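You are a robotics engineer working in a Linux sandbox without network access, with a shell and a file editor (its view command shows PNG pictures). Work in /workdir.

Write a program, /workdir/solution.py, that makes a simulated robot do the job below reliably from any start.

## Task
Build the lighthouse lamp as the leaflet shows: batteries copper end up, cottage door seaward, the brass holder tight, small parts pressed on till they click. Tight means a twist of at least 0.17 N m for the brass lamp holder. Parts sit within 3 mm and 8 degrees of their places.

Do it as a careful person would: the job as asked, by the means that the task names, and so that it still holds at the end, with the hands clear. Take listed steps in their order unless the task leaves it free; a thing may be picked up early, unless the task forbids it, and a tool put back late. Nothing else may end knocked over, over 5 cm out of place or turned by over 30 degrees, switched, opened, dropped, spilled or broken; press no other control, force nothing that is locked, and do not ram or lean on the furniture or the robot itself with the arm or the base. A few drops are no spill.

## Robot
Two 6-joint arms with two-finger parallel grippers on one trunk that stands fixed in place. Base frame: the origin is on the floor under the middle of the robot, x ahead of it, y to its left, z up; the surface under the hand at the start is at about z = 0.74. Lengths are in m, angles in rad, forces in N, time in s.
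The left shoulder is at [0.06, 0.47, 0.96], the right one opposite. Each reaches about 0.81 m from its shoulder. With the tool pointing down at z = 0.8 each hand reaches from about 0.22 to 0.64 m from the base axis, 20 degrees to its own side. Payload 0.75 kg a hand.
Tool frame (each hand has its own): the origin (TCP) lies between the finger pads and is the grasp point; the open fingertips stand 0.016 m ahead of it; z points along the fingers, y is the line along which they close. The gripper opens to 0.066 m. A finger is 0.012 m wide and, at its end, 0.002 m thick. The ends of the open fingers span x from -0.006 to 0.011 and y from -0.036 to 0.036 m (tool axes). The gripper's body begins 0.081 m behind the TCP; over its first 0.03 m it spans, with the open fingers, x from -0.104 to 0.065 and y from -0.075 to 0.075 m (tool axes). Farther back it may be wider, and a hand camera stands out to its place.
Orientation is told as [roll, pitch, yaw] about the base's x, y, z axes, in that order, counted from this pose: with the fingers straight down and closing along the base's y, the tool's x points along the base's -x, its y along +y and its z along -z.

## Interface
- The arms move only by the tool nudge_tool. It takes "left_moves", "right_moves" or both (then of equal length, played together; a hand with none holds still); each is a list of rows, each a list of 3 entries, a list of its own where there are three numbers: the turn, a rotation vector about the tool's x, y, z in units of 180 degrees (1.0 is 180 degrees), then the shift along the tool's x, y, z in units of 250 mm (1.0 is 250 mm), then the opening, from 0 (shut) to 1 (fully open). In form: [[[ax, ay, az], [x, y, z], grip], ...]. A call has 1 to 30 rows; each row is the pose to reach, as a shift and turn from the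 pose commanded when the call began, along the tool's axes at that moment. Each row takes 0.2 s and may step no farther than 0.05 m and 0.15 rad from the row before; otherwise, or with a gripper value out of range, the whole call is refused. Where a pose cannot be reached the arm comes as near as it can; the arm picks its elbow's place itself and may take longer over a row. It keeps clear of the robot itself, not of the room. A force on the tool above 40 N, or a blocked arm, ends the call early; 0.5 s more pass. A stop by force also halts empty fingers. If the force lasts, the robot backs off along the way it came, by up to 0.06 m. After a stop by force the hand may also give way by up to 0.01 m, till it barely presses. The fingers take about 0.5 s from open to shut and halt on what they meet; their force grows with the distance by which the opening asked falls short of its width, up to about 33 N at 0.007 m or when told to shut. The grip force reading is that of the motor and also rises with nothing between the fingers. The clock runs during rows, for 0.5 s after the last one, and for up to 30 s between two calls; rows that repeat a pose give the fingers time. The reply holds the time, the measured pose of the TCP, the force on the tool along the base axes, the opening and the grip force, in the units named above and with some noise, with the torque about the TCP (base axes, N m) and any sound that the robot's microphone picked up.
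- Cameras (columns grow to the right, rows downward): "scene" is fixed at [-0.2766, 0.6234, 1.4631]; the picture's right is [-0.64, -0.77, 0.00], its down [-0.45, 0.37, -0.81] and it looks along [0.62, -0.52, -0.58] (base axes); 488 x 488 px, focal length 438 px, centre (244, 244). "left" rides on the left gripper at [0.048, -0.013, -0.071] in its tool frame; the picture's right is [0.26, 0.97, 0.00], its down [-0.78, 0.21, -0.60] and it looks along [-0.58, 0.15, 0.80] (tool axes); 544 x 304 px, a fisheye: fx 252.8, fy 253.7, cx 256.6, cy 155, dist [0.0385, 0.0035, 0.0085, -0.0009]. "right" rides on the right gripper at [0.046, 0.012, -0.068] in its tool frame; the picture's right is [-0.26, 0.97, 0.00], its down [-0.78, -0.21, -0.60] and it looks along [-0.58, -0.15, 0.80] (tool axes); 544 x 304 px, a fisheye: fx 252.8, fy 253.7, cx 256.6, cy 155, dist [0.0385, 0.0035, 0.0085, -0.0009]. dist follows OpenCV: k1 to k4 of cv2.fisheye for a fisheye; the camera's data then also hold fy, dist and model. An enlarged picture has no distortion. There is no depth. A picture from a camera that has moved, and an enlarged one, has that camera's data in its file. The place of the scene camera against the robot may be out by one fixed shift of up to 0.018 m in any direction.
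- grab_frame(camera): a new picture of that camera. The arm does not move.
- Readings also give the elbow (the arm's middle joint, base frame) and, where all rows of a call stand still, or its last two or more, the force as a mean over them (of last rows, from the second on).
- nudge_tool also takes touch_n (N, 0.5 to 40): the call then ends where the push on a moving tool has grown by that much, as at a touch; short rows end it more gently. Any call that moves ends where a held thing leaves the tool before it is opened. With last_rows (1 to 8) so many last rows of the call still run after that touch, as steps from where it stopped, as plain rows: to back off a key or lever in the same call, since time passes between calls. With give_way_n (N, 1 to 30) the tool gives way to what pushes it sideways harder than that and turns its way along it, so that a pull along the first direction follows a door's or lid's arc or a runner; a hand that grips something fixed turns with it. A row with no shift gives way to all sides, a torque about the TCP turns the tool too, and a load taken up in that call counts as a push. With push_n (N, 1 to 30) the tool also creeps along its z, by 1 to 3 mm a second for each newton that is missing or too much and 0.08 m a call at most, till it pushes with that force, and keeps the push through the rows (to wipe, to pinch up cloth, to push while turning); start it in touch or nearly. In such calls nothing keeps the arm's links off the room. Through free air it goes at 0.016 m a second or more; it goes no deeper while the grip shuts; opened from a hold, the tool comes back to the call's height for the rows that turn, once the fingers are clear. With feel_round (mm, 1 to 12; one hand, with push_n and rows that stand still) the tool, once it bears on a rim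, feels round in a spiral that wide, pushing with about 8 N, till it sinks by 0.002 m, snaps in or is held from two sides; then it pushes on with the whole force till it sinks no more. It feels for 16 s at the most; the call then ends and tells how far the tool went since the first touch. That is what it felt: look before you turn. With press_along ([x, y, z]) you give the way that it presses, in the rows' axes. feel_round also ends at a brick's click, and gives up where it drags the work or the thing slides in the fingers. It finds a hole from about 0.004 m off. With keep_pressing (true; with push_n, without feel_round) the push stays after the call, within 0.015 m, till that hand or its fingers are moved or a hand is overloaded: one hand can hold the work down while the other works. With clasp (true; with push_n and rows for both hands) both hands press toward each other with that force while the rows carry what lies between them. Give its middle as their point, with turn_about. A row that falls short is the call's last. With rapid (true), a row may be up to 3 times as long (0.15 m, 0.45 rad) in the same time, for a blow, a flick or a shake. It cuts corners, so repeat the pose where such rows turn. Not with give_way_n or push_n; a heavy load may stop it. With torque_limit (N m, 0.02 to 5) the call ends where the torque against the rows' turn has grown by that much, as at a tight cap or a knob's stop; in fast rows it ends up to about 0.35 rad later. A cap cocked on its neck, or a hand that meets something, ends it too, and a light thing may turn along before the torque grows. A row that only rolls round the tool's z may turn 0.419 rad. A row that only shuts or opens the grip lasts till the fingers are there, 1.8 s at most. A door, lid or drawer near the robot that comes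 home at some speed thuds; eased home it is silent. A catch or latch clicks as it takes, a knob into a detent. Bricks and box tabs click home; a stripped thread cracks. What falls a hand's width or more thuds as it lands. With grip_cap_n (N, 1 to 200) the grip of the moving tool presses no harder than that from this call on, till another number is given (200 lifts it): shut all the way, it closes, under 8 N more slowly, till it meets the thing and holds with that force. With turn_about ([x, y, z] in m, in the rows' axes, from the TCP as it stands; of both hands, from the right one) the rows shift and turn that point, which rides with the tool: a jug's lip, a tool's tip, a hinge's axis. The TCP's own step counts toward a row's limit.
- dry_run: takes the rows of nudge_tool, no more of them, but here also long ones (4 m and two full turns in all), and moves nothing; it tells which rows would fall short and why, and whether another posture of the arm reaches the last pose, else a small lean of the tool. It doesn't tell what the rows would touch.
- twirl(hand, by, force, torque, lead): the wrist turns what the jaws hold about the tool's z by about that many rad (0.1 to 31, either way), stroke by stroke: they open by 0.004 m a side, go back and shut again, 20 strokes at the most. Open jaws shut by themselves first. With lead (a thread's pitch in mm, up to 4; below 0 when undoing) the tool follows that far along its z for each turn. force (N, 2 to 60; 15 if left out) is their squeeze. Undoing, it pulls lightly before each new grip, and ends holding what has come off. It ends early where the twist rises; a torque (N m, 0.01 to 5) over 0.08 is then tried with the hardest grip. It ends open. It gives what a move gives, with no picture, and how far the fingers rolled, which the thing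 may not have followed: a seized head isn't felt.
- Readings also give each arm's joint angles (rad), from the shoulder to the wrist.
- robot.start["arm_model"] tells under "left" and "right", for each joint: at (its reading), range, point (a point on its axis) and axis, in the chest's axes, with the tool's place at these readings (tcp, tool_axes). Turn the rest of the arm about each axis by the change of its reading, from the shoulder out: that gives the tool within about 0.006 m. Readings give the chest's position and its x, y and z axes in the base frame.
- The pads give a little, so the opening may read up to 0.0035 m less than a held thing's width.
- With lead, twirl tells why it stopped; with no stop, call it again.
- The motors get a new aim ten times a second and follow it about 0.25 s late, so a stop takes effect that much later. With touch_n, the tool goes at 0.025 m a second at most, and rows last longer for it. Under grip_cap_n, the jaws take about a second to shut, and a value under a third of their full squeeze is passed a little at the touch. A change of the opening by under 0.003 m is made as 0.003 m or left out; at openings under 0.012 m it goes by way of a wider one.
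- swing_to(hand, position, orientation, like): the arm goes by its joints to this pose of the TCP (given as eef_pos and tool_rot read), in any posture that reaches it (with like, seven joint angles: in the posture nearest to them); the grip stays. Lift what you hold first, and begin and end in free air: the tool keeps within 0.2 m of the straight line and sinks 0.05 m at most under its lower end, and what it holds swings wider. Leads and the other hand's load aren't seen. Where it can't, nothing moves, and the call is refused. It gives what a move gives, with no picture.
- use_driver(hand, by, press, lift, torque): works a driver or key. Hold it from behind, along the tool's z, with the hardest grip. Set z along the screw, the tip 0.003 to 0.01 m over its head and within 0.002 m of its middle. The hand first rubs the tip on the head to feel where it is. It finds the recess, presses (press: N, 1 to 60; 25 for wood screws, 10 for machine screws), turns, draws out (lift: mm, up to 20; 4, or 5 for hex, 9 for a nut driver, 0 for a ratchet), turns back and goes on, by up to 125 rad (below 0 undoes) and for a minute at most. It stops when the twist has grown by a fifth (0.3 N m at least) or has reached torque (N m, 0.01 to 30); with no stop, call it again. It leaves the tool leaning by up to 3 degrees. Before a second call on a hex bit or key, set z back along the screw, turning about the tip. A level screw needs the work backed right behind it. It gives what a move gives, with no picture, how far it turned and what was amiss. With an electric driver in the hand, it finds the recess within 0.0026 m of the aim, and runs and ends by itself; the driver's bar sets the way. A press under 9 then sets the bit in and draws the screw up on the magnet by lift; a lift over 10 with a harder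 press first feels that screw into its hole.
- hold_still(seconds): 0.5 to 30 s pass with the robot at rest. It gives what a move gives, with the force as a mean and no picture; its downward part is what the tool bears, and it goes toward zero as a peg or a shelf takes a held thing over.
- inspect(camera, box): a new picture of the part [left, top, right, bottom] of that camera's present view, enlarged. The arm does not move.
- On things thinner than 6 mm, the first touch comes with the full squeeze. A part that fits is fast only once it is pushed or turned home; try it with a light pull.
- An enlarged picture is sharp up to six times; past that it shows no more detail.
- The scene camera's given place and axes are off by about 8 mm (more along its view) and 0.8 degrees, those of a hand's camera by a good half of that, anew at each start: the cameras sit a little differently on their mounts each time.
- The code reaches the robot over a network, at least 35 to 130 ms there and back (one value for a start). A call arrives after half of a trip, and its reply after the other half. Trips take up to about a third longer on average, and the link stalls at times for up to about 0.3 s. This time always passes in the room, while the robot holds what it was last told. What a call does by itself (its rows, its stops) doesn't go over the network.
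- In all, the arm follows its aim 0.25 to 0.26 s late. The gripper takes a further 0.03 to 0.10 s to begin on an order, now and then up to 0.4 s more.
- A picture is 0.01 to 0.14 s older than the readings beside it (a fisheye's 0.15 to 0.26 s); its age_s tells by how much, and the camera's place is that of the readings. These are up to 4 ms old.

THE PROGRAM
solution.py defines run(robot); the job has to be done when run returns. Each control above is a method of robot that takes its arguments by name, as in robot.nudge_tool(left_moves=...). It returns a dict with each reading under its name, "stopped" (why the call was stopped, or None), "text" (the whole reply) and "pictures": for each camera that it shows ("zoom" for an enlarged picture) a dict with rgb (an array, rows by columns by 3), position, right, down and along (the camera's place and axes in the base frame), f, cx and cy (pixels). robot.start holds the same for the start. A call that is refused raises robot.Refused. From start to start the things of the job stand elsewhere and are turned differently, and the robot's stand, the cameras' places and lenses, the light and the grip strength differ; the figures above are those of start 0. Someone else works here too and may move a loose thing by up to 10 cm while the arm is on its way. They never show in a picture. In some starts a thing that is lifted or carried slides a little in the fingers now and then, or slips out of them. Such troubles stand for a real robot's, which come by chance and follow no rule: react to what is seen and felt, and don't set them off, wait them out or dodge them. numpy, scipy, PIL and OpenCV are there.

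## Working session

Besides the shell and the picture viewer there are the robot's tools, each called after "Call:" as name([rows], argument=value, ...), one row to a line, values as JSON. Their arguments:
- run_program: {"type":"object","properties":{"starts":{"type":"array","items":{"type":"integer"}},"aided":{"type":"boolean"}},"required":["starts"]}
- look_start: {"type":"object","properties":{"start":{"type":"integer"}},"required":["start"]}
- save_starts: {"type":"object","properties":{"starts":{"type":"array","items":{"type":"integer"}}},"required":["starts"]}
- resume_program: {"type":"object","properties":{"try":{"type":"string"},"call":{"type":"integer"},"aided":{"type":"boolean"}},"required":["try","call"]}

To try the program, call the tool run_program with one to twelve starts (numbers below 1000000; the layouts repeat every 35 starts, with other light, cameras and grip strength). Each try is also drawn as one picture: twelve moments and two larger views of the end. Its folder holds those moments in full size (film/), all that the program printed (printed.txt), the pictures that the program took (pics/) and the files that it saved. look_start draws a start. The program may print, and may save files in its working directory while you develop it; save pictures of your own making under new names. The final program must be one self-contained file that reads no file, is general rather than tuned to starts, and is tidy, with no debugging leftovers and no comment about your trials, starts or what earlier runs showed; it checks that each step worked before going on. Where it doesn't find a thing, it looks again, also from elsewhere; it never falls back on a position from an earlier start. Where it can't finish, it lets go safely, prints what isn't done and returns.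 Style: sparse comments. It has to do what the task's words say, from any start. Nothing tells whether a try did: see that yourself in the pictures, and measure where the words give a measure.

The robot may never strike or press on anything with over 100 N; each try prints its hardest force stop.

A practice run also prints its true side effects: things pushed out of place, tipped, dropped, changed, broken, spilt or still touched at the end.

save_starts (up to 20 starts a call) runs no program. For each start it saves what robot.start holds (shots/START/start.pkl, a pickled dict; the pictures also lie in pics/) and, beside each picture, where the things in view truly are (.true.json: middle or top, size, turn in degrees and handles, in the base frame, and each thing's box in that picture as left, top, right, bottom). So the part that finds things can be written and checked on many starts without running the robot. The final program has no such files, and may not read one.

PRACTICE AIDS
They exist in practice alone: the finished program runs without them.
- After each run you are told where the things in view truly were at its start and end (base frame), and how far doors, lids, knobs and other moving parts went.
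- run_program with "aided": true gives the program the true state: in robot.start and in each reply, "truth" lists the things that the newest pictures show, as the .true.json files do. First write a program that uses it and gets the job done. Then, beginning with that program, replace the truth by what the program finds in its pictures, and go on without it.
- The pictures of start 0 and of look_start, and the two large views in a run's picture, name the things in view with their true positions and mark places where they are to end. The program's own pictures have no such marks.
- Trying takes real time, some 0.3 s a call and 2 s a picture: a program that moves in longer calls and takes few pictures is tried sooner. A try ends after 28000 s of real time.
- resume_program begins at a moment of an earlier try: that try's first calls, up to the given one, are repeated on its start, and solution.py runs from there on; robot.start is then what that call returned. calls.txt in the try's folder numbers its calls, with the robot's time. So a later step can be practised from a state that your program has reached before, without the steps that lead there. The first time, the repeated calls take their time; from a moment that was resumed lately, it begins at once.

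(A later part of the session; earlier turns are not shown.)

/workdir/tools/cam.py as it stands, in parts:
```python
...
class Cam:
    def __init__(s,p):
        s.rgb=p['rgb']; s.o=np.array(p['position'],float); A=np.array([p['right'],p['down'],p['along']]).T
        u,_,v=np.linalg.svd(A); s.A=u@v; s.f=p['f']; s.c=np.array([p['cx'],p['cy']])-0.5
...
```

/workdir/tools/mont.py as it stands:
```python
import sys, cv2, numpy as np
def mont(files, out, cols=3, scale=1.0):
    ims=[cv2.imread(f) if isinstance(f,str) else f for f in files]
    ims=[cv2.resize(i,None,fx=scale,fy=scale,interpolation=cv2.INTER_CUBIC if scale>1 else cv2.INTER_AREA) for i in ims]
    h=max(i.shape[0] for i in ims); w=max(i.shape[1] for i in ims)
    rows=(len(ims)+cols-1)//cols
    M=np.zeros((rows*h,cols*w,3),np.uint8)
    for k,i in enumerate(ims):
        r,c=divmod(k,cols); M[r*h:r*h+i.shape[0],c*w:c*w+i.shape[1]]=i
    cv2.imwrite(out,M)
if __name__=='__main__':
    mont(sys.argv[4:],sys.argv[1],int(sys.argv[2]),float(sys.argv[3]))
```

View /workdir/v/a.png

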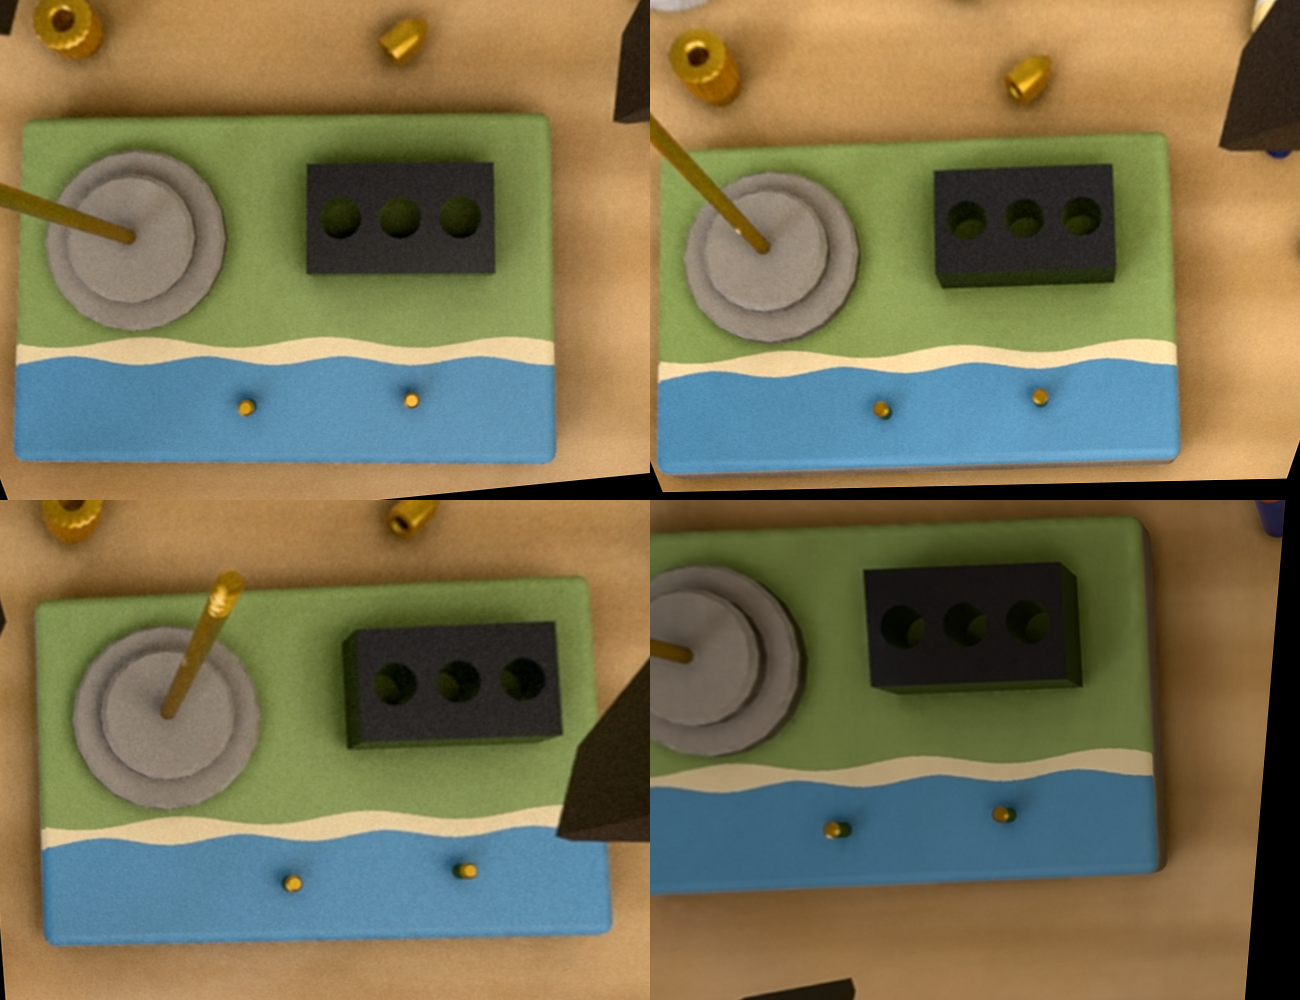

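```bash
mkdir -p /workdir/src; cd /workdir; cat > src/a_geo.py <<'E'
"""Builds the lighthouse lamp of the leaflet with two soft arms, guided by their hand cameras."""
import math

import cv2
import numpy as np
from scipy.optimize import least_squares
from scipy.spatial.transform import Rotation

TABLE = 0.74
UP = np.array([0.0, 0.0, 1.0])
DOWN_TOOL = np.diag([-1.0, 1.0, -1.0])
HANDS = ("left", "right")
OTHER = {"left": "right", "right": "left"}
MM = 0.001


# ---------------------------------------------------------------- geometry

def norm(v):
    return float(np.linalg.norm(v))


def unit(v):
    return np.asarray(v, float) / max(norm(v), 1e-12)


def wrap(a):
    return (a + math.pi) % (2 * math.pi) - math.pi


def rot(v):
    return cv2.Rodrigues(np.asarray(v, float))[0]


def rotvec(R):
    return Rotation.from_matrix(R).as_rotvec()


def rot_y(a):
    c, s = math.cos(a), math.sin(a)
    return np.array([[c, 0, s], [0, 1, 0], [-s, 0, c]])


def rot_z(a):
    c, s = math.cos(a), math.sin(a)
    return np.array([[c, -s, 0], [s, c, 0], [0, 0, 1]])


def angle(a, b):
    return math.acos(np.clip(unit(a) @ unit(b), -1, 1))


def turn_onto(a, b):
    """The shortest turn that takes direction a to direction b."""
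    return rot(unit(np.cross(a, b)) * angle(a, b))


def pose(p=(0, 0, 0), R=None):
    T = np.eye(4)
    T[:3, 3] = p
    if R is not None:
        T[:3, :3] = R
    return T


def inv(T):
    return pose(-T[:3, :3].T @ T[:3, 3], T[:3, :3].T)


def apply(T, P):
    return np.asarray(P, float) @ T[:3, :3].T + T[:3, 3]


def shifted(T, d):
    return pose(T[:3, 3] + d, T[:3, :3])


def moved(T, step):
    """T shifted by step[:3] and turned about its own origin by step[3:]."""
    return pose(T[:3, 3] + step[:3], rot(step[3:]) @ T[:3, :3])


def gap(A, B):
    """The step that takes pose B to pose A."""
    return np.concatenate([A[:3, 3] - B[:3, 3], rotvec(A[:3, :3] @ B[:3, :3].T)])


def yaw_of(T):
    return math.atan2(T[1, 0], T[0, 0])


E
cat > src/b_mesh.py <<'E'
# ---------------------------------------------------------------- meshes

class Mesh:
    """Closed shells made of rings of points, and lines painted on them."""

    def __init__(self):
        self.V, self.F, self.paint = np.zeros((0, 3)), np.zeros((0, 3), int), []
        self.lines = np.zeros((0, 3, 3))

    def loft(self, rings, paints):
        """Rings run anticlockwise seen from +z and follow the outside upward."""
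        n, first = len(rings[0]), len(self.V)
        paints = [paints] * len(rings) if isinstance(paints, str) else paints
        self.V = np.vstack([self.V, *rings])
        i, j = np.arange(n), (np.arange(n) + 1) % n
        for k in range(len(rings) - 1):
            a, b = first + k * n, first + (k + 1) * n
            self.F = np.vstack([self.F, np.c_[a + i, a + j, b + j], np.c_[a + i, b + j, b + i]])
            self.paint += [paints[k]] * (2 * n)
        return self

    def lathe(self, profile, paints, at=(0, 0), n=32):
        """The profile is r, z, r, z, ... in mm."""
        t = np.arange(n) * 2 * math.pi / n
        return self.loft([np.c_[at[0] + r * np.cos(t), at[1] + r * np.sin(t), np.full(n, z)] * MM
                          for r, z in np.reshape(profile, (-1, 2))], paints)

    def block(self, profile, paints, at=(0, 0)):
        """The profile is half length, half width, z, ... in mm."""
        return self.loft([np.array([[at[0] + a * i, at[1] + b * j, z] for i, j in ((1, -1), (1, 1), (-1, 1), (-1, -1))]) * MM
                          for a, b, z in np.reshape(profile, (-1, 3))], paints)

    def line(self, points, normal=UP):
        P = np.asarray(points, float) * MM
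        self.lines = np.vstack([self.lines, np.stack([P[:-1], P[1:], np.broadcast_to(normal, P[1:].shape)], 1)])
        return self

    def done(self, crease=0.6):
        self.V, index = np.unique(np.round(self.V, 6) + 0.0, axis=0, return_inverse=True)
        F = index.ravel()[self.F]
        N = np.cross(self.V[F[:, 1]] - self.V[F[:, 0]], self.V[F[:, 2]] - self.V[F[:, 0]])
        keep = np.linalg.norm(N, axis=1) > 1e-12
        self.F, self.paint = F[keep], np.array(self.paint)[keep]
        self.N = N[keep] / np.linalg.norm(N[keep], axis=1)[:, None]
        owner = {(int(f[k]), int(f[(k + 1) % 3])): i for i, f in enumerate(self.F) for k in range(3)}
        E = np.array([(a, b, i, owner[b, a]) for (a, b), i in owner.items() if a < b and (b, a) in owner])
        bend = np.sum(self.N[E[:, 2]] * self.N[E[:, 3]], axis=1)
        painted = self.paint[E[:, 2]] != self.paint[E[:, 3]]
        keep = (bend < 0.99999) | painted
        self.E, self.sharp = E[keep], ((bend < math.cos(crease)) | painted)[keep]
        self.middle = (self.V.min(0) + self.V.max(0)) / 2
        self.radius = np.linalg.norm(self.V - self.middle, axis=1).max()
        return self

    def facing(self, eye):
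        return np.sum(self.N * (eye - self.V[self.F[:, 0]]), axis=1) > 0

    def edges(self, eye):
        """Ends of the edges that show from the eye, with 1 for outlines and paint and less for creases."""
        front = self.facing(eye)
        a, b = front[self.E[:, 2]], front[self.E[:, 3]]
        keep = (a != b) | (a & self.sharp)
        E = self.E[keep]
        weight = np.where((a != b)[keep] | (self.paint[E[:, 2]] != self.paint[E[:, 3]]), 1.0, 0.4)
        L = self.lines[np.sum(self.lines[:, 2] * (eye - self.lines[:, 0]), axis=1) > 0]
        return (np.vstack([self.V[E[:, 0]], L[:, 0]]), np.vstack([self.V[E[:, 1]], L[:, 1]]),
                np.concatenate([weight, np.ones(len(L))]))

    def cast(self, eye, rays):
        """For each ray the multiple of it at which it first meets the mesh, and that face."""
        depth, face = np.full(len(rays), np.inf), np.zeros(len(rays), int)
        to = self.middle - eye
        near = np.flatnonzero(np.linalg.norm(np.cross(rays, to), axis=1) < self.radius * np.linalg.norm(rays, axis=1))
        front = np.flatnonzero(self.facing(eye))
        if len(near) and len(front):
            a, b, c = (self.V[self.F[front, k]] - eye for k in range(3))
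            D = rays[near]
            i, j = np.nonzero((D @ np.cross(a, b).T <= 0) & (D @ np.cross(b, c).T <= 0) & (D @ np.cross(c, a).T <= 0))
            N = self.N[front[j]]
            t = np.sum(N * a[j], axis=1) / np.minimum(np.sum(N * D[i], axis=1), -1e-12)
            order = np.argsort(-t)
            depth[near[i[order]]], face[near[i[order]]] = t[order], front[j[order]]
        return depth, face


E
cat > src/d_view.py <<'E'
# ---------------------------------------------------------------- pictures

class View:
    """An undistorted picture with the camera's pose T, and the things that may hide others."""

    def __init__(self, picture, T=None):
        self.rgb, self.f = picture["rgb"], picture["f"]
        self.c = np.array([picture["cx"], picture["cy"]]) - 0.5
        self.T, self.blockers = camera_pose(picture) if T is None else T, []
        smooth = cv2.GaussianBlur(self.rgb.astype(np.float32), (0, 0), 0.8)
        log = np.log(smooth + 25)
        self.tones = log @ np.float32([[0.33, 1.0, 0.5], [0.34, -1.0, 0.5], [0.33, 0.0, -1.0]])

    def pixel(self, P):
        v = apply(inv(self.T), P)
        return self.c + self.f * v[..., :2] / np.maximum(v[..., 2:], 1e-3)

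    def ray(self, u):
        d = (np.asarray(u, float) - self.c) / self.f
        return np.concatenate([d, np.ones(d.shape[:-1] + (1,))], -1) @ self.T[:3, :3].T

    def on_level(self, u, z):
        d = self.ray(u)
        return self.T[:3, 3] + d * (z - self.T[2, 3]) / np.minimum(d[..., 2:], -1e-3)

    def inside(self, u, margin=3):
        return np.all((u > margin) & (u < np.array(self.rgb.shape[1::-1]) - 1 - margin), axis=-1)

    def hidden(self, P, things, slack=0.0008):
        eye, out = self.T[:3, 3], np.zeros(len(P), bool)
        for mesh, T in things:
            rays = (P - eye) @ T[:3, :3]
            out |= mesh.cast(apply(inv(T), eye), rays)[0] < 1 - slack / np.linalg.norm(rays, axis=1)
        return out

    def outline(self, mesh, T, count=400):
        """Points, directions and weights along the mesh's visible edges, in its own frame."""
        A, B, weight = mesh.edges(apply(inv(T), self.T[:3, 3]))
        length = np.minimum(np.linalg.norm(self.pixel(apply(T, A)) - self.pixel(apply(T, B)), axis=1), 1500)
        ends = np.cumsum(length)
        at = np.arange(1, ends[-1], max(2.5, ends[-1] / (2.5 * count)))
        k = np.searchsorted(ends, at)
        P = B[k] + (A[k] - B[k]) * ((ends[k] - at) / length[k])[:, None]
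        keep = np.flatnonzero(self.inside(self.pixel(apply(T, P))))
        keep = keep[~self.hidden(apply(T, P[keep]), [(mesh, T)] + self.blockers)]
        return P[keep], (B - A)[k[keep]], weight[k[keep]]

    def sample(self, image, u):
        u = u.astype(np.float32)
        return cv2.remap(image, u[..., 0], u[..., 1], cv2.INTER_LINEAR, borderMode=cv2.BORDER_REPLICATE)

    def find_edges(self, u, n, reach):
        """Offsets and strengths of the four clearest edges along each normal."""
        s = np.arange(-int(reach) - 3, int(reach) + 4)
        along = n[:, ::-1] * (1, -1)
        line = sum(self.sample(self.tones, (u + k * along)[:, None] + s[None, :, None] * n[:, None]) for k in (-1.5, 0, 1.5))
        g = np.linalg.norm(line[:, 2:] - line[:, :-2], axis=2) / 3
        a, b, c = g[:, :-2], g[:, 1:-1], g[:, 2:]
        height = np.where((b > a) & (b >= c), b, 0)
        offset = s[2:-2] + 0.5 * (a - c) / np.minimum(a - 2 * b + c, -1e-6)
        best = np.argsort(-height, axis=1)[:, :4]
        return np.take_along_axis(offset, best, 1), np.take_along_axis(height, best, 1)

    def edge_rows(self, mesh, T, reach, count=400):
        """Linear equations for a step of T from the edges found near the outline."""
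        P, D, weight = self.outline(mesh, T, count)
        if len(P) < 8:
            return np.zeros((0, 6)), np.zeros((0, 4)), np.zeros((0, 4)), np.zeros(0)
        W = apply(T, P)
        u = self.pixel(W)
        t = self.pixel(apply(T, P + D * 1e-3)) - u
        n = t[:, ::-1] * (1, -1) / np.maximum(np.linalg.norm(t, axis=1), 1e-12)[:, None]
        offset, height = self.find_edges(u, n, reach)
        v = apply(inv(self.T), W)
        g = (np.c_[n, -np.sum(n * v[:, :2], axis=1) / v[:, 2]] * (self.f / v[:, 2:])) @ self.T[:3, :3].T
        return np.c_[g, np.cross(W - T[:3, 3], g)], offset, height, weight


def camera_pose(picture):
    u, _, v = np.linalg.svd(np.array([picture["right"], picture["down"], picture["along"]], float).T)
    return pose(picture["position"], u @ v)


class Fit:
    """A pose fitted to a picture's edges; score is the share of the outline that lies on an edge."""

    def __init__(self, view, mesh, T, spread, reaches=(12, 6, 3), start=None, axes=None, count=400):
        B = np.kron(np.eye(2), np.eye(3) if axes is None else axes)
        prior = B @ np.diag(1 / np.square(spread)) @ B.T
        self.T, self.score, self.count, self.info = T if start is None else start, 0.0, 0, np.zeros((6, 6))
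        for reach in reaches:
            J, offset, height, weight = view.edge_rows(mesh, self.T, reach, count)
            if not len(J):
                self.score = 0.0
                return
            trust = np.clip(height / 0.04 - 0.4, 0, 1) * np.sqrt(height / np.maximum(height.max(1), 1e-6)[:, None])
            step, off = np.zeros(6), gap(self.T, T)
            for sigma in np.maximum(reach * np.array([0.6, 0.45, 0.33, 0.25, 0.2, 0.2]), 0.7):
                like = trust * np.exp(-0.5 * ((offset - (J @ step)[:, None]) / sigma) ** 2)
                total = like.sum(1)
                aim = (like * offset).sum(1) / np.maximum(total, 1e-9)
                w = weight * total / (total + 0.15) / (sigma ** 2 * max(1.0, len(J) / 150))
                self.info = (J.T * w) @ J
                step = np.linalg.solve(self.info + prior, (J.T * w) @ aim - prior @ off)
            self.T = moved(self.T, step)
            hit = ((np.abs(offset - (J @ step)[:, None]) < 1.5) & (trust > 0.3)).any(1)
            self.score, self.count = float(hit @ weight / weight.sum()), int(hit.sum())


E
cat > tools/dev.py <<'E'
"""loads the sources as one namespace, plus drawing helpers"""
import glob, pickle, sys
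for _f in sorted(glob.glob('/workdir/src/*.py')): exec(compile(open(_f).read(),_f,'exec'))
from mont import mont
np.set_printoptions(suppress=True,precision=4,linewidth=160)
def draw(view,things,scale=2,col=(0,255,255),crop=None):
    im=cv2.resize(view.rgb[...,::-1],None,fx=scale,fy=scale,interpolation=cv2.INTER_CUBIC)
    U=[]
    for mesh,T in things:
        P,_,w=view.outline(mesh,T,1500); u=(view.pixel(apply(T,P))+.5)*scale-.5; U.append(u)
        for a,k in zip(u,w): cv2.circle(im,tuple(int(v*16) for v in a),10,col if k==1 else (255,0,255),-1,cv2.LINE_AA,4)
    if crop is not None:
        U=np.vstack(U); a=np.maximum(U.min(0)-crop,0).astype(int); b=(U.max(0)+crop).astype(int); im=im[a[1]:b[1],a[0]:b[0]]
    return im
def load(run):
    d=glob.glob(f'/workdir/runs/{run:03d}_*')[0]
    L=pickle.load(open(d+'/log.pkl','rb')); out=[]; last=None
    for name,k,r,cmd in L:
        if 'time' in r: last=r
        if name=='inspect': out.append((k['camera'],r['pictures']['zoom'],last,cmd,r.get('truth')))
    return out
def rect(view,T,x0,x1,y0,y1,z,res=0.0003):
    xs=np.arange(x1,x0,-res); ys=np.arange(y1,y0,-res)
    P=np.stack(np.broadcast_arrays(xs[:,None],ys[None,:],z),-1); u=view.pixel(apply(T,P)).astype(np.float32)
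    return cv2.remap(view.rgb,u[...,0],u[...,1],cv2.INTER_CUBIC)
E
cat > exp/base1.py <<'E'
import sys; sys.path.insert(0,'/workdir/tools')
from dev import *
P0=dict(a=67.5,b=105,h=15,rx=20,ry=60,r1=35.5,h1=19,r2=25,h2=24,rr=3,rh=170,bx=25,by=-45,ba=20.5,bb=35,bh=33,pitch=22,hr=7.5,p1x=-46,p1y=15,p2x=-46,p2y=-50,pr=2.5,ph=22)
def base(p):
    class o: pass
    o.__dict__; g=type('g',(),p)
    m=Mesh().block([0,0,0, g.a,g.b,0, g.a,g.b,g.h-2, g.a-.6,g.b-.6,g.h-.6, g.a-2,g.b-2,g.h, 0,0,g.h],['s','s','g','g','g'])
    m.lathe([0,g.h-1,g.r1,g.h-1,g.r1,g.h1,g.r2,g.h1,g.r2,g.h2,0,g.h2],'p',(g.rx,g.ry))
    m.lathe([0,g.h2-1,g.rr,g.h2-1,g.rr,g.rh-1,g.rr-1,g.rh,0,g.rh],'b',(g.rx,g.ry),16)
    m.block([0,0,g.h-1,g.ba,g.bb,g.h-1,g.ba,g.bb,g.bh,0,0,g.bh],'k',(g.bx,g.by))
    t=np.linspace(0,2*np.pi,25)
    for k in (-1,0,1): m.line(np.c_[g.bx+g.hr*np.cos(t),g.by+k*g.pitch+g.hr*np.sin(t),t*0+g.bh])
    for at in ((g.p1x,g.p1y),(g.p2x,g.p2y)): m.lathe([0,g.h-1,g.pr,g.h-1,g.pr,g.ph,0,g.ph],'b',at,12)
    return m.done(0.9)
def init(view,mesh):
    c=view.rgb.astype(float)+1
    blue=((c[...,2]>1.35*c[...,0])&(c[...,1]>1.15*c[...,0])&(c[...,2]>50)).astype(np.uint8)
    n,lab,st,ce=cv2.connectedComponentsWithStats(blue); k=1+np.argmax(st[1:,4])
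    green=((c[...,1]>1.05*c[...,0])&(c[...,1]>1.3*c[...,2])&(c[...,1]>50)).astype(np.uint8)
    best=None
    T0=pose([0.395,0.125,0.74])
    g=np.mgrid[-60:-30:6,-100:101:8].reshape(2,-1).T; B=np.c_[g,np.full(len(g),15)]*MM
    g=np.mgrid[-15:66:6,-100:101:8].reshape(2,-1).T; g=g[(np.hypot(*(g-[20,60]).T)>37)&((abs(g[:,0]-25)>24)|(abs(g[:,1]+45)>38))]; G=np.c_[g,np.full(len(g),15)]*MM
    bl=cv2.GaussianBlur((lab==k).astype(np.float32),(0,0),3); gr=cv2.GaussianBlur(green.astype(np.float32),(0,0),3)
    for dz in (-.015,0,.015):
     for yaw in (-.06,0,.06):
      for dx in np.arange(-.04,.041,.004):
        for dy in np.arange(-.04,.041,.004):
            T=pose([0.395+dx,0.125+dy,0.74+dz],rot_z(yaw))
            s=view.sample(bl,view.pixel(apply(T,B))[None]).sum()+view.sample(gr,view.pixel(apply(T,G))[None]).sum()
            if best is None or s>best[0]: best=s,T
    return best[1]
if __name__=='__main__':
    D=load(7); m=base(P0); out=[]; ims=[]
    for i,(h,p,l,cmd,t) in enumerate(D):
        v=View(p); T=init(v,m); f=Fit(v,m,T,[.03]*3+[.1]*3,(24,16,12,8,6,4,3)); out.append(f.T); print(round(f.score,2),end=' ')
        if i in (0,9,33,48): ims.append(draw(v,[(m,f.T)],1.5))
    pickle.dump(out,open('/workdir/exp/base1.pkl','wb')); mont(ims,'/workdir/v/a.png',2)
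E
time python3 exp/base1.py
```

```text
0.79 0.8 0.82 0.84 0.8 0.79 0.81 0.69 0.82 0.79 0.69 0.71 0.82 0.8 0.8 0.81 0.65 0.66 0.81 0.72 0.86 0.78 0.76 0.73 0.8 0.64 0.76 0.69 0.78 0.68 0.78 0.77 0.77 0.69 0.84 0.83 0.83 0.82 0.74 0.78 0.79 0.81 0.76 0.83 0.78 0.76 0.67 0.86 0.82 0.82 0.84 0.82 0.78 0.59 0.81 0.78 0.75 0.83 0.86 0.88 0.79 0.83 0.64 0.73 0.84 0.82 0.85 0.86 0.83 0.79 
real	0m24.692s
user	0m32.186s
sys	0m0.404s
```

View /workdir/v/a.png

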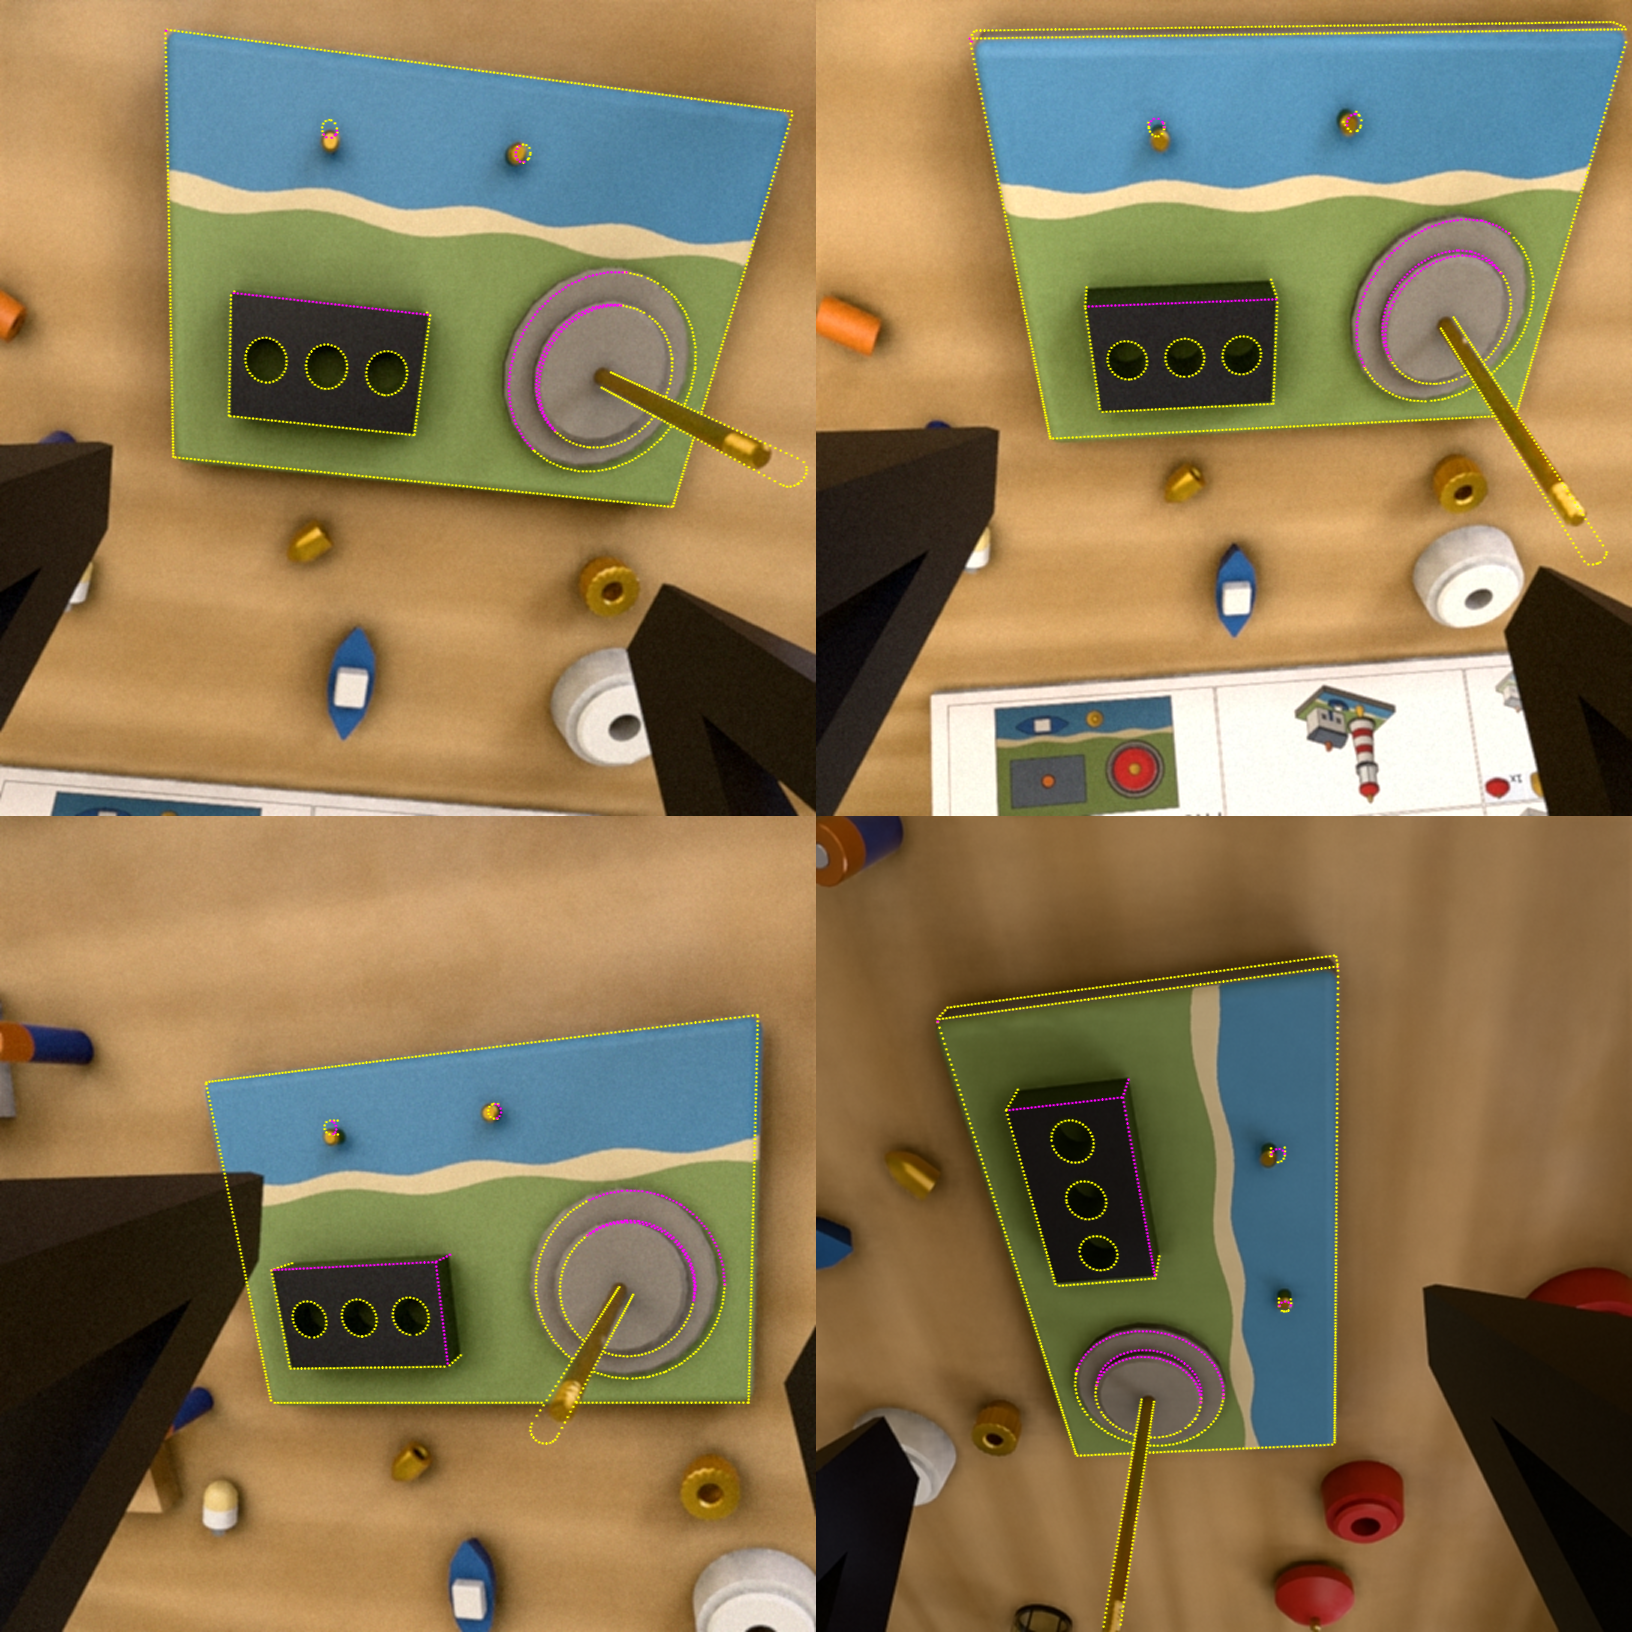

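```bash
cd /workdir; cat >> tools/dev.py <<'E'
def shape_fit(build,p,free,views,Ts,spread=(.03,)*3+(.1,)*3,reaches=(6,4,3,3),T0=None,verbose=True,groups=None,psig=5.0):
    """joint fit of shape parameters (mm) and one pose for each view (or group); build(p) gives a mesh that is not done()"""
    from scipy.spatial import cKDTree
    p=dict(p); Ts=list(Ts); T0=list(Ts) if T0 is None else T0; p0=dict(p)
    raw=lambda m: np.vstack([m.V,m.lines[:,0],m.lines[:,1]])
    groups=list(range(len(views))) if groups is None else groups
    for reach in reaches:
        m=build(p); V=raw(m); dV=np.stack([(raw(build({**p,k:p[k]+.01}))-V)/.01 for k in free],-1); tree=cKDTree(V); m.done(getattr(m,'crease',0.6))
        data=[]
        for v,T in zip(views,Ts):
            A,B,wt=m.edges(apply(inv(T),v.T[:3,3]))
            L=np.minimum(np.linalg.norm(v.pixel(apply(T,A))-v.pixel(apply(T,B)),axis=1),1500); ends=np.cumsum(L)
            at=np.arange(1,ends[-1],2.5); k=np.searchsorted(ends,at); fr=((ends[k]-at)/L[k])[:,None]
            P=B[k]+(A[k]-B[k])*fr; keep=np.flatnonzero(v.inside(v.pixel(apply(T,P))))
            keep=keep[~v.hidden(apply(T,P[keep]),[(m,T)]+v.blockers)]; k,fr,P=k[keep],fr[keep],P[keep]
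            if len(P)<8: data.append(None); continue
            dP=dV[tree.query(B[k])[1]]*(1-fr[...,None])+dV[tree.query(A[k])[1]]*fr[...,None]
            W=apply(T,P); u=v.pixel(W); t=v.pixel(apply(T,P+(B-A)[k]*1e-3))-u; n=t[:,::-1]*(1,-1)/np.linalg.norm(t,axis=1)[:,None]
            off,hei=v.find_edges(u,n,reach); c=apply(inv(v.T),W)
            g=(np.c_[n,-np.sum(n*c[:,:2],axis=1)/c[:,2]]*(v.f/c[:,2:]))@v.T[:3,:3].T
            data.append((np.c_[g,np.cross(W-T[:3,3],g)],np.einsum('ni,nik->nk',g@T[:3,:3],dP),off,np.clip(hei/.04-.4,0,1)*np.sqrt(hei/np.maximum(hei.max(1),1e-6)[:,None]),wt[k]))
        G=sorted(set(groups)); nf=len(free); x=np.zeros(nf+6*len(G)); Pr=np.diag(1/np.square(spread))
        for sig in np.maximum(reach*np.array([.6,.45,.33,.25,.2,.2]),.7):
            H=np.zeros((len(x),len(x))); b=np.zeros(len(x)); H[:nf,:nf]+=np.eye(nf)/psig**2; b[:nf]-=np.array([p[k]-p0[k] for k in free])/psig**2; rs=[]
            for gi,gname in enumerate(G):
                i=groups.index(gname); s=slice(nf+6*gi,nf+6*gi+6); H[s,s]+=Pr; b[s]-=Pr@gap(Ts[i],T0[i])
            for d,gname in zip(data,groups):
                if d is None: continue
                gi=G.index(gname); idx=np.r_[np.arange(nf),nf+6*gi+np.arange(6)]; J=np.c_[d[1],d[0]]
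                like=d[3]*np.exp(-.5*((d[2]-(J@x[idx])[:,None])/sig)**2); tot=like.sum(1); aim=(like*d[2]).sum(1)/np.maximum(tot,1e-9)
                w=d[4]*tot/(tot+.15)/sig**2; H[np.ix_(idx,idx)]+=(J.T*w)@J; b[idx]+=(J.T*w)@aim; rs.append(np.sqrt(w@(aim-J@x[idx])**2/max(w.sum(),1e-9)))
            x=np.linalg.solve(H,b)
        for k,dx in zip(free,x): p[k]+=dx
        Ts=[moved(T,x[nf+6*G.index(g):][:6]) for T,g in zip(Ts,groups)]
    if verbose:
        sd=np.sqrt(np.diag(np.linalg.inv(H)))
        print('rms',round(np.mean(rs),3),' '.join(f'{k}={p[k]:.2f}'+(f'(±{s:.1f})' if s>.15 else '') for k,s in zip(free,sd)))
    return p,Ts
E
cat > exp/base2.py <<'E'
import sys; sys.path.insert(0,'/workdir/tools')
from dev import *
P0=dict(a=67.5,b=105,h=15,hs=13,hb=2,rx=20,ry=60,r1=35.5,h1=19,r2=25,h2=24,rr=3,rh=160,bx=25,by=-45,ba=20.5,bb=35,bh=33,pitch=22,hr=7.5,p1x=-46,p1y=15.5,p2x=-42.5,p2y=-50,pr=2.5,ph=22,z0=0)
def base(p):
    g=type('g',(),p)
    m=Mesh().block([0,0,g.z0, g.a-2,g.b-2,g.z0,g.a,g.b,g.z0+2, g.a,g.b,g.hs-.5, g.a-.1,g.b-.1,g.hs, g.a-.9,g.b-.9,g.h-.9, g.a-3,g.b-3,g.h, 0,0,g.h],['s','s','s','s','g','g','g'])
    m.lathe([0,g.h-.1,g.r1,g.h-.1,g.r1,g.h1,g.r2,g.h1,g.r2,g.h2,0,g.h2],'p',(g.rx,g.ry))
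    m.lathe([0,g.h2-.1,g.rr,g.h2-.1,g.rr,g.rh-1,g.rr-1,g.rh,0,g.rh],'b',(g.rx,g.ry),16)
    m.block([0,0,g.h-.1,g.ba,g.bb,g.h-.1,g.ba,g.bb,g.bh,0,0,g.bh],'k',(g.bx,g.by))
    t=np.linspace(0,2*np.pi,25)
    for k in (-1,0,1): m.line(np.c_[g.bx+g.hr*np.cos(t),g.by+k*g.pitch+g.hr*np.sin(t),t*0+g.bh])
    for at in ((g.p1x,g.p1y),(g.p2x,g.p2y)): m.lathe([0,g.h-.1,g.pr,g.h-.1,g.pr,g.ph,0,g.ph],'b',at,12)
    m.crease=.9
    return m
if __name__=='__main__':
    D=load(7); Ts=pickle.load(open('/workdir/exp/base1.pkl','rb')); V=[View(d[1]) for d in D]
    free=[k for k in P0 if k not in ('b','h')]
    p,Ts=shape_fit(base,P0,free,V,Ts,reaches=(10,6,4,3,3))
    p,Ts=shape_fit(base,p,free,V,Ts,reaches=(3,3))
    pickle.dump((p,Ts),open('/workdir/exp/base2.pkl','wb'))
    R=np.stack([rect(v,T,-.075,.075,-.11,.11,.015,.0002) for v,T in zip(V[:45],Ts)]).astype(float); R[R.sum(-1)==0]=np.nan
    im=np.nanmedian(R,0).astype(np.uint8); cv2.imwrite('/workdir/v/basetex.png',im[...,::-1])
    m=base(p).done(.9)
    mont([im[...,::-1],draw(V[33],[(m,Ts[33])],1.5)],'/workdir/v/a.png',2)
E
time python3 exp/base2.py
```

```text
bash:  1726 Killed                     python3 exp/base2.py

real	0m23.212s
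user	0m14.640s
sys	0m5.582s
```

View /workdir/v/a.png

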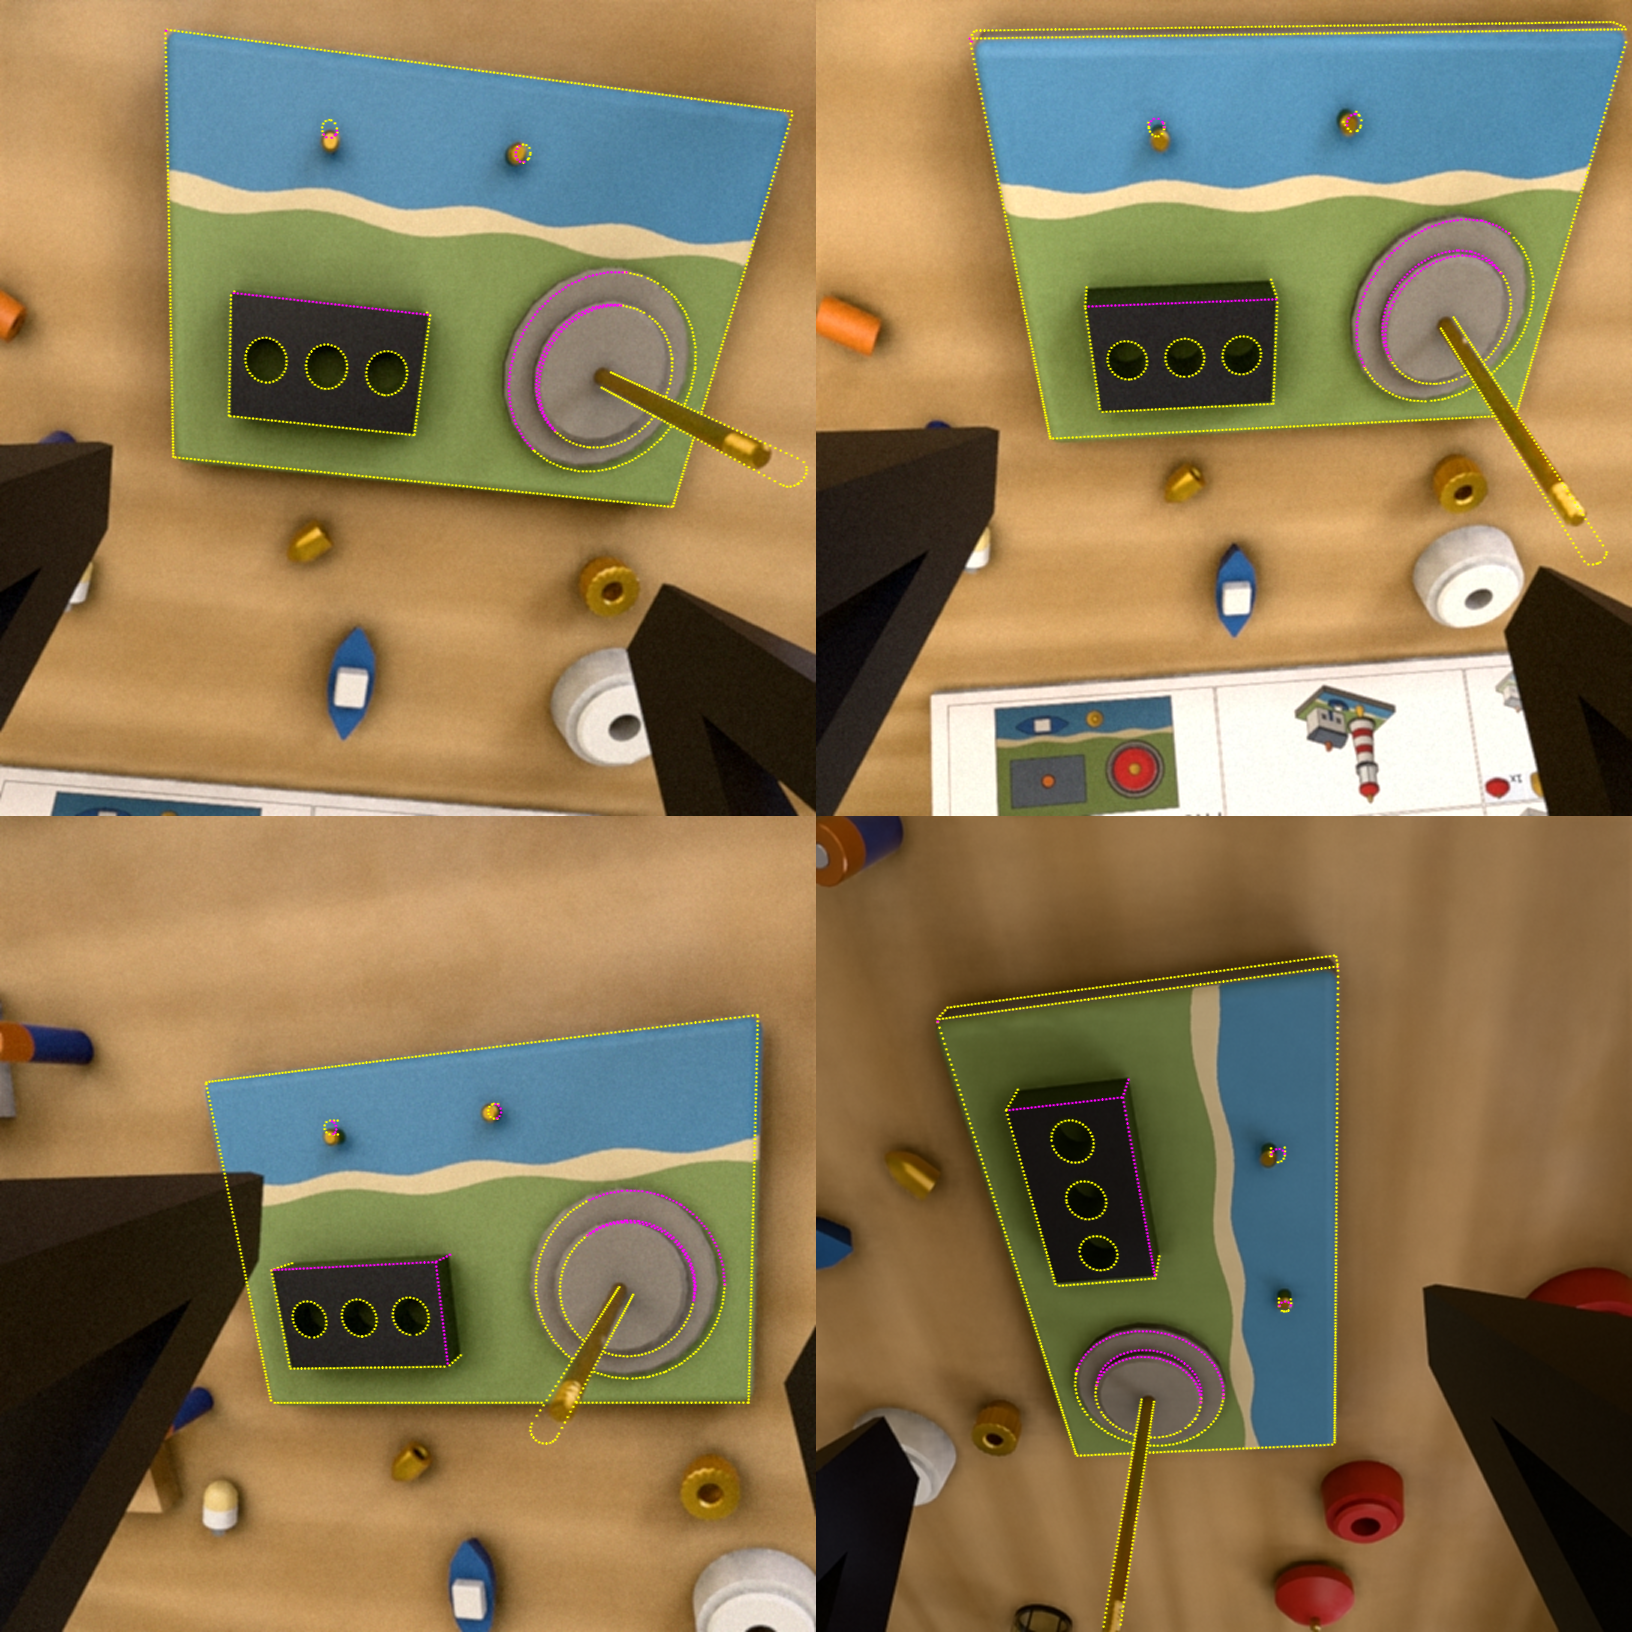

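```bash
cd /workdir; python3 - <<'E'
s=open('exp/base2.py').read()
s=s.replace("R=np.stack([rect(v,T,-.075,.075,-.11,.11,.015,.0002) for v,T in zip(V[:45],Ts)]).astype(float); R[R.sum(-1)==0]=np.nan\n    im=np.nanmedian(R,0).astype(np.uint8)","R=np.stack([rect(v,T,-.075,.075,-.11,.11,.015,.0002) for v,T in zip(V[:45:2],Ts[::2])])\n    im=np.sort(R,0)[13]")
open('exp/base2.py','w').write(s)
E
export OMP_NUM_THREADS=1; time python3 -u exp/base2.py
```

```text
rms 0.405 a=67.70 hs=12.32 hb=2.00(±5.0) rx=18.05 ry=56.28 r1=34.85 h1=20.07 r2=24.23 h2=24.81 rr=2.51 rh=153.74 bx=24.31 by=-46.13 ba=20.43 bb=34.45 bh=30.96 pitch=22.12 hr=7.41 p1x=-45.99 p1y=12.19 p2x=-42.95 p2y=-50.16 pr=2.33 ph=21.84 z0=-3.74
rms 0.405 a=67.69 hs=12.32 hb=2.00(±5.0) rx=18.06 ry=56.29 r1=34.85 h1=20.06 r2=24.23 h2=24.80 rr=2.51 rh=153.73 bx=24.31 by=-46.12 ba=20.43 bb=34.45 bh=30.96 pitch=22.12 hr=7.41 p1x=-45.99 p1y=12.20 p2x=-42.95 p2y=-50.16 pr=2.33 ph=21.81 z0=-3.74
real	0m11.090s
user	0m7.728s
sys	0m1.068s
```

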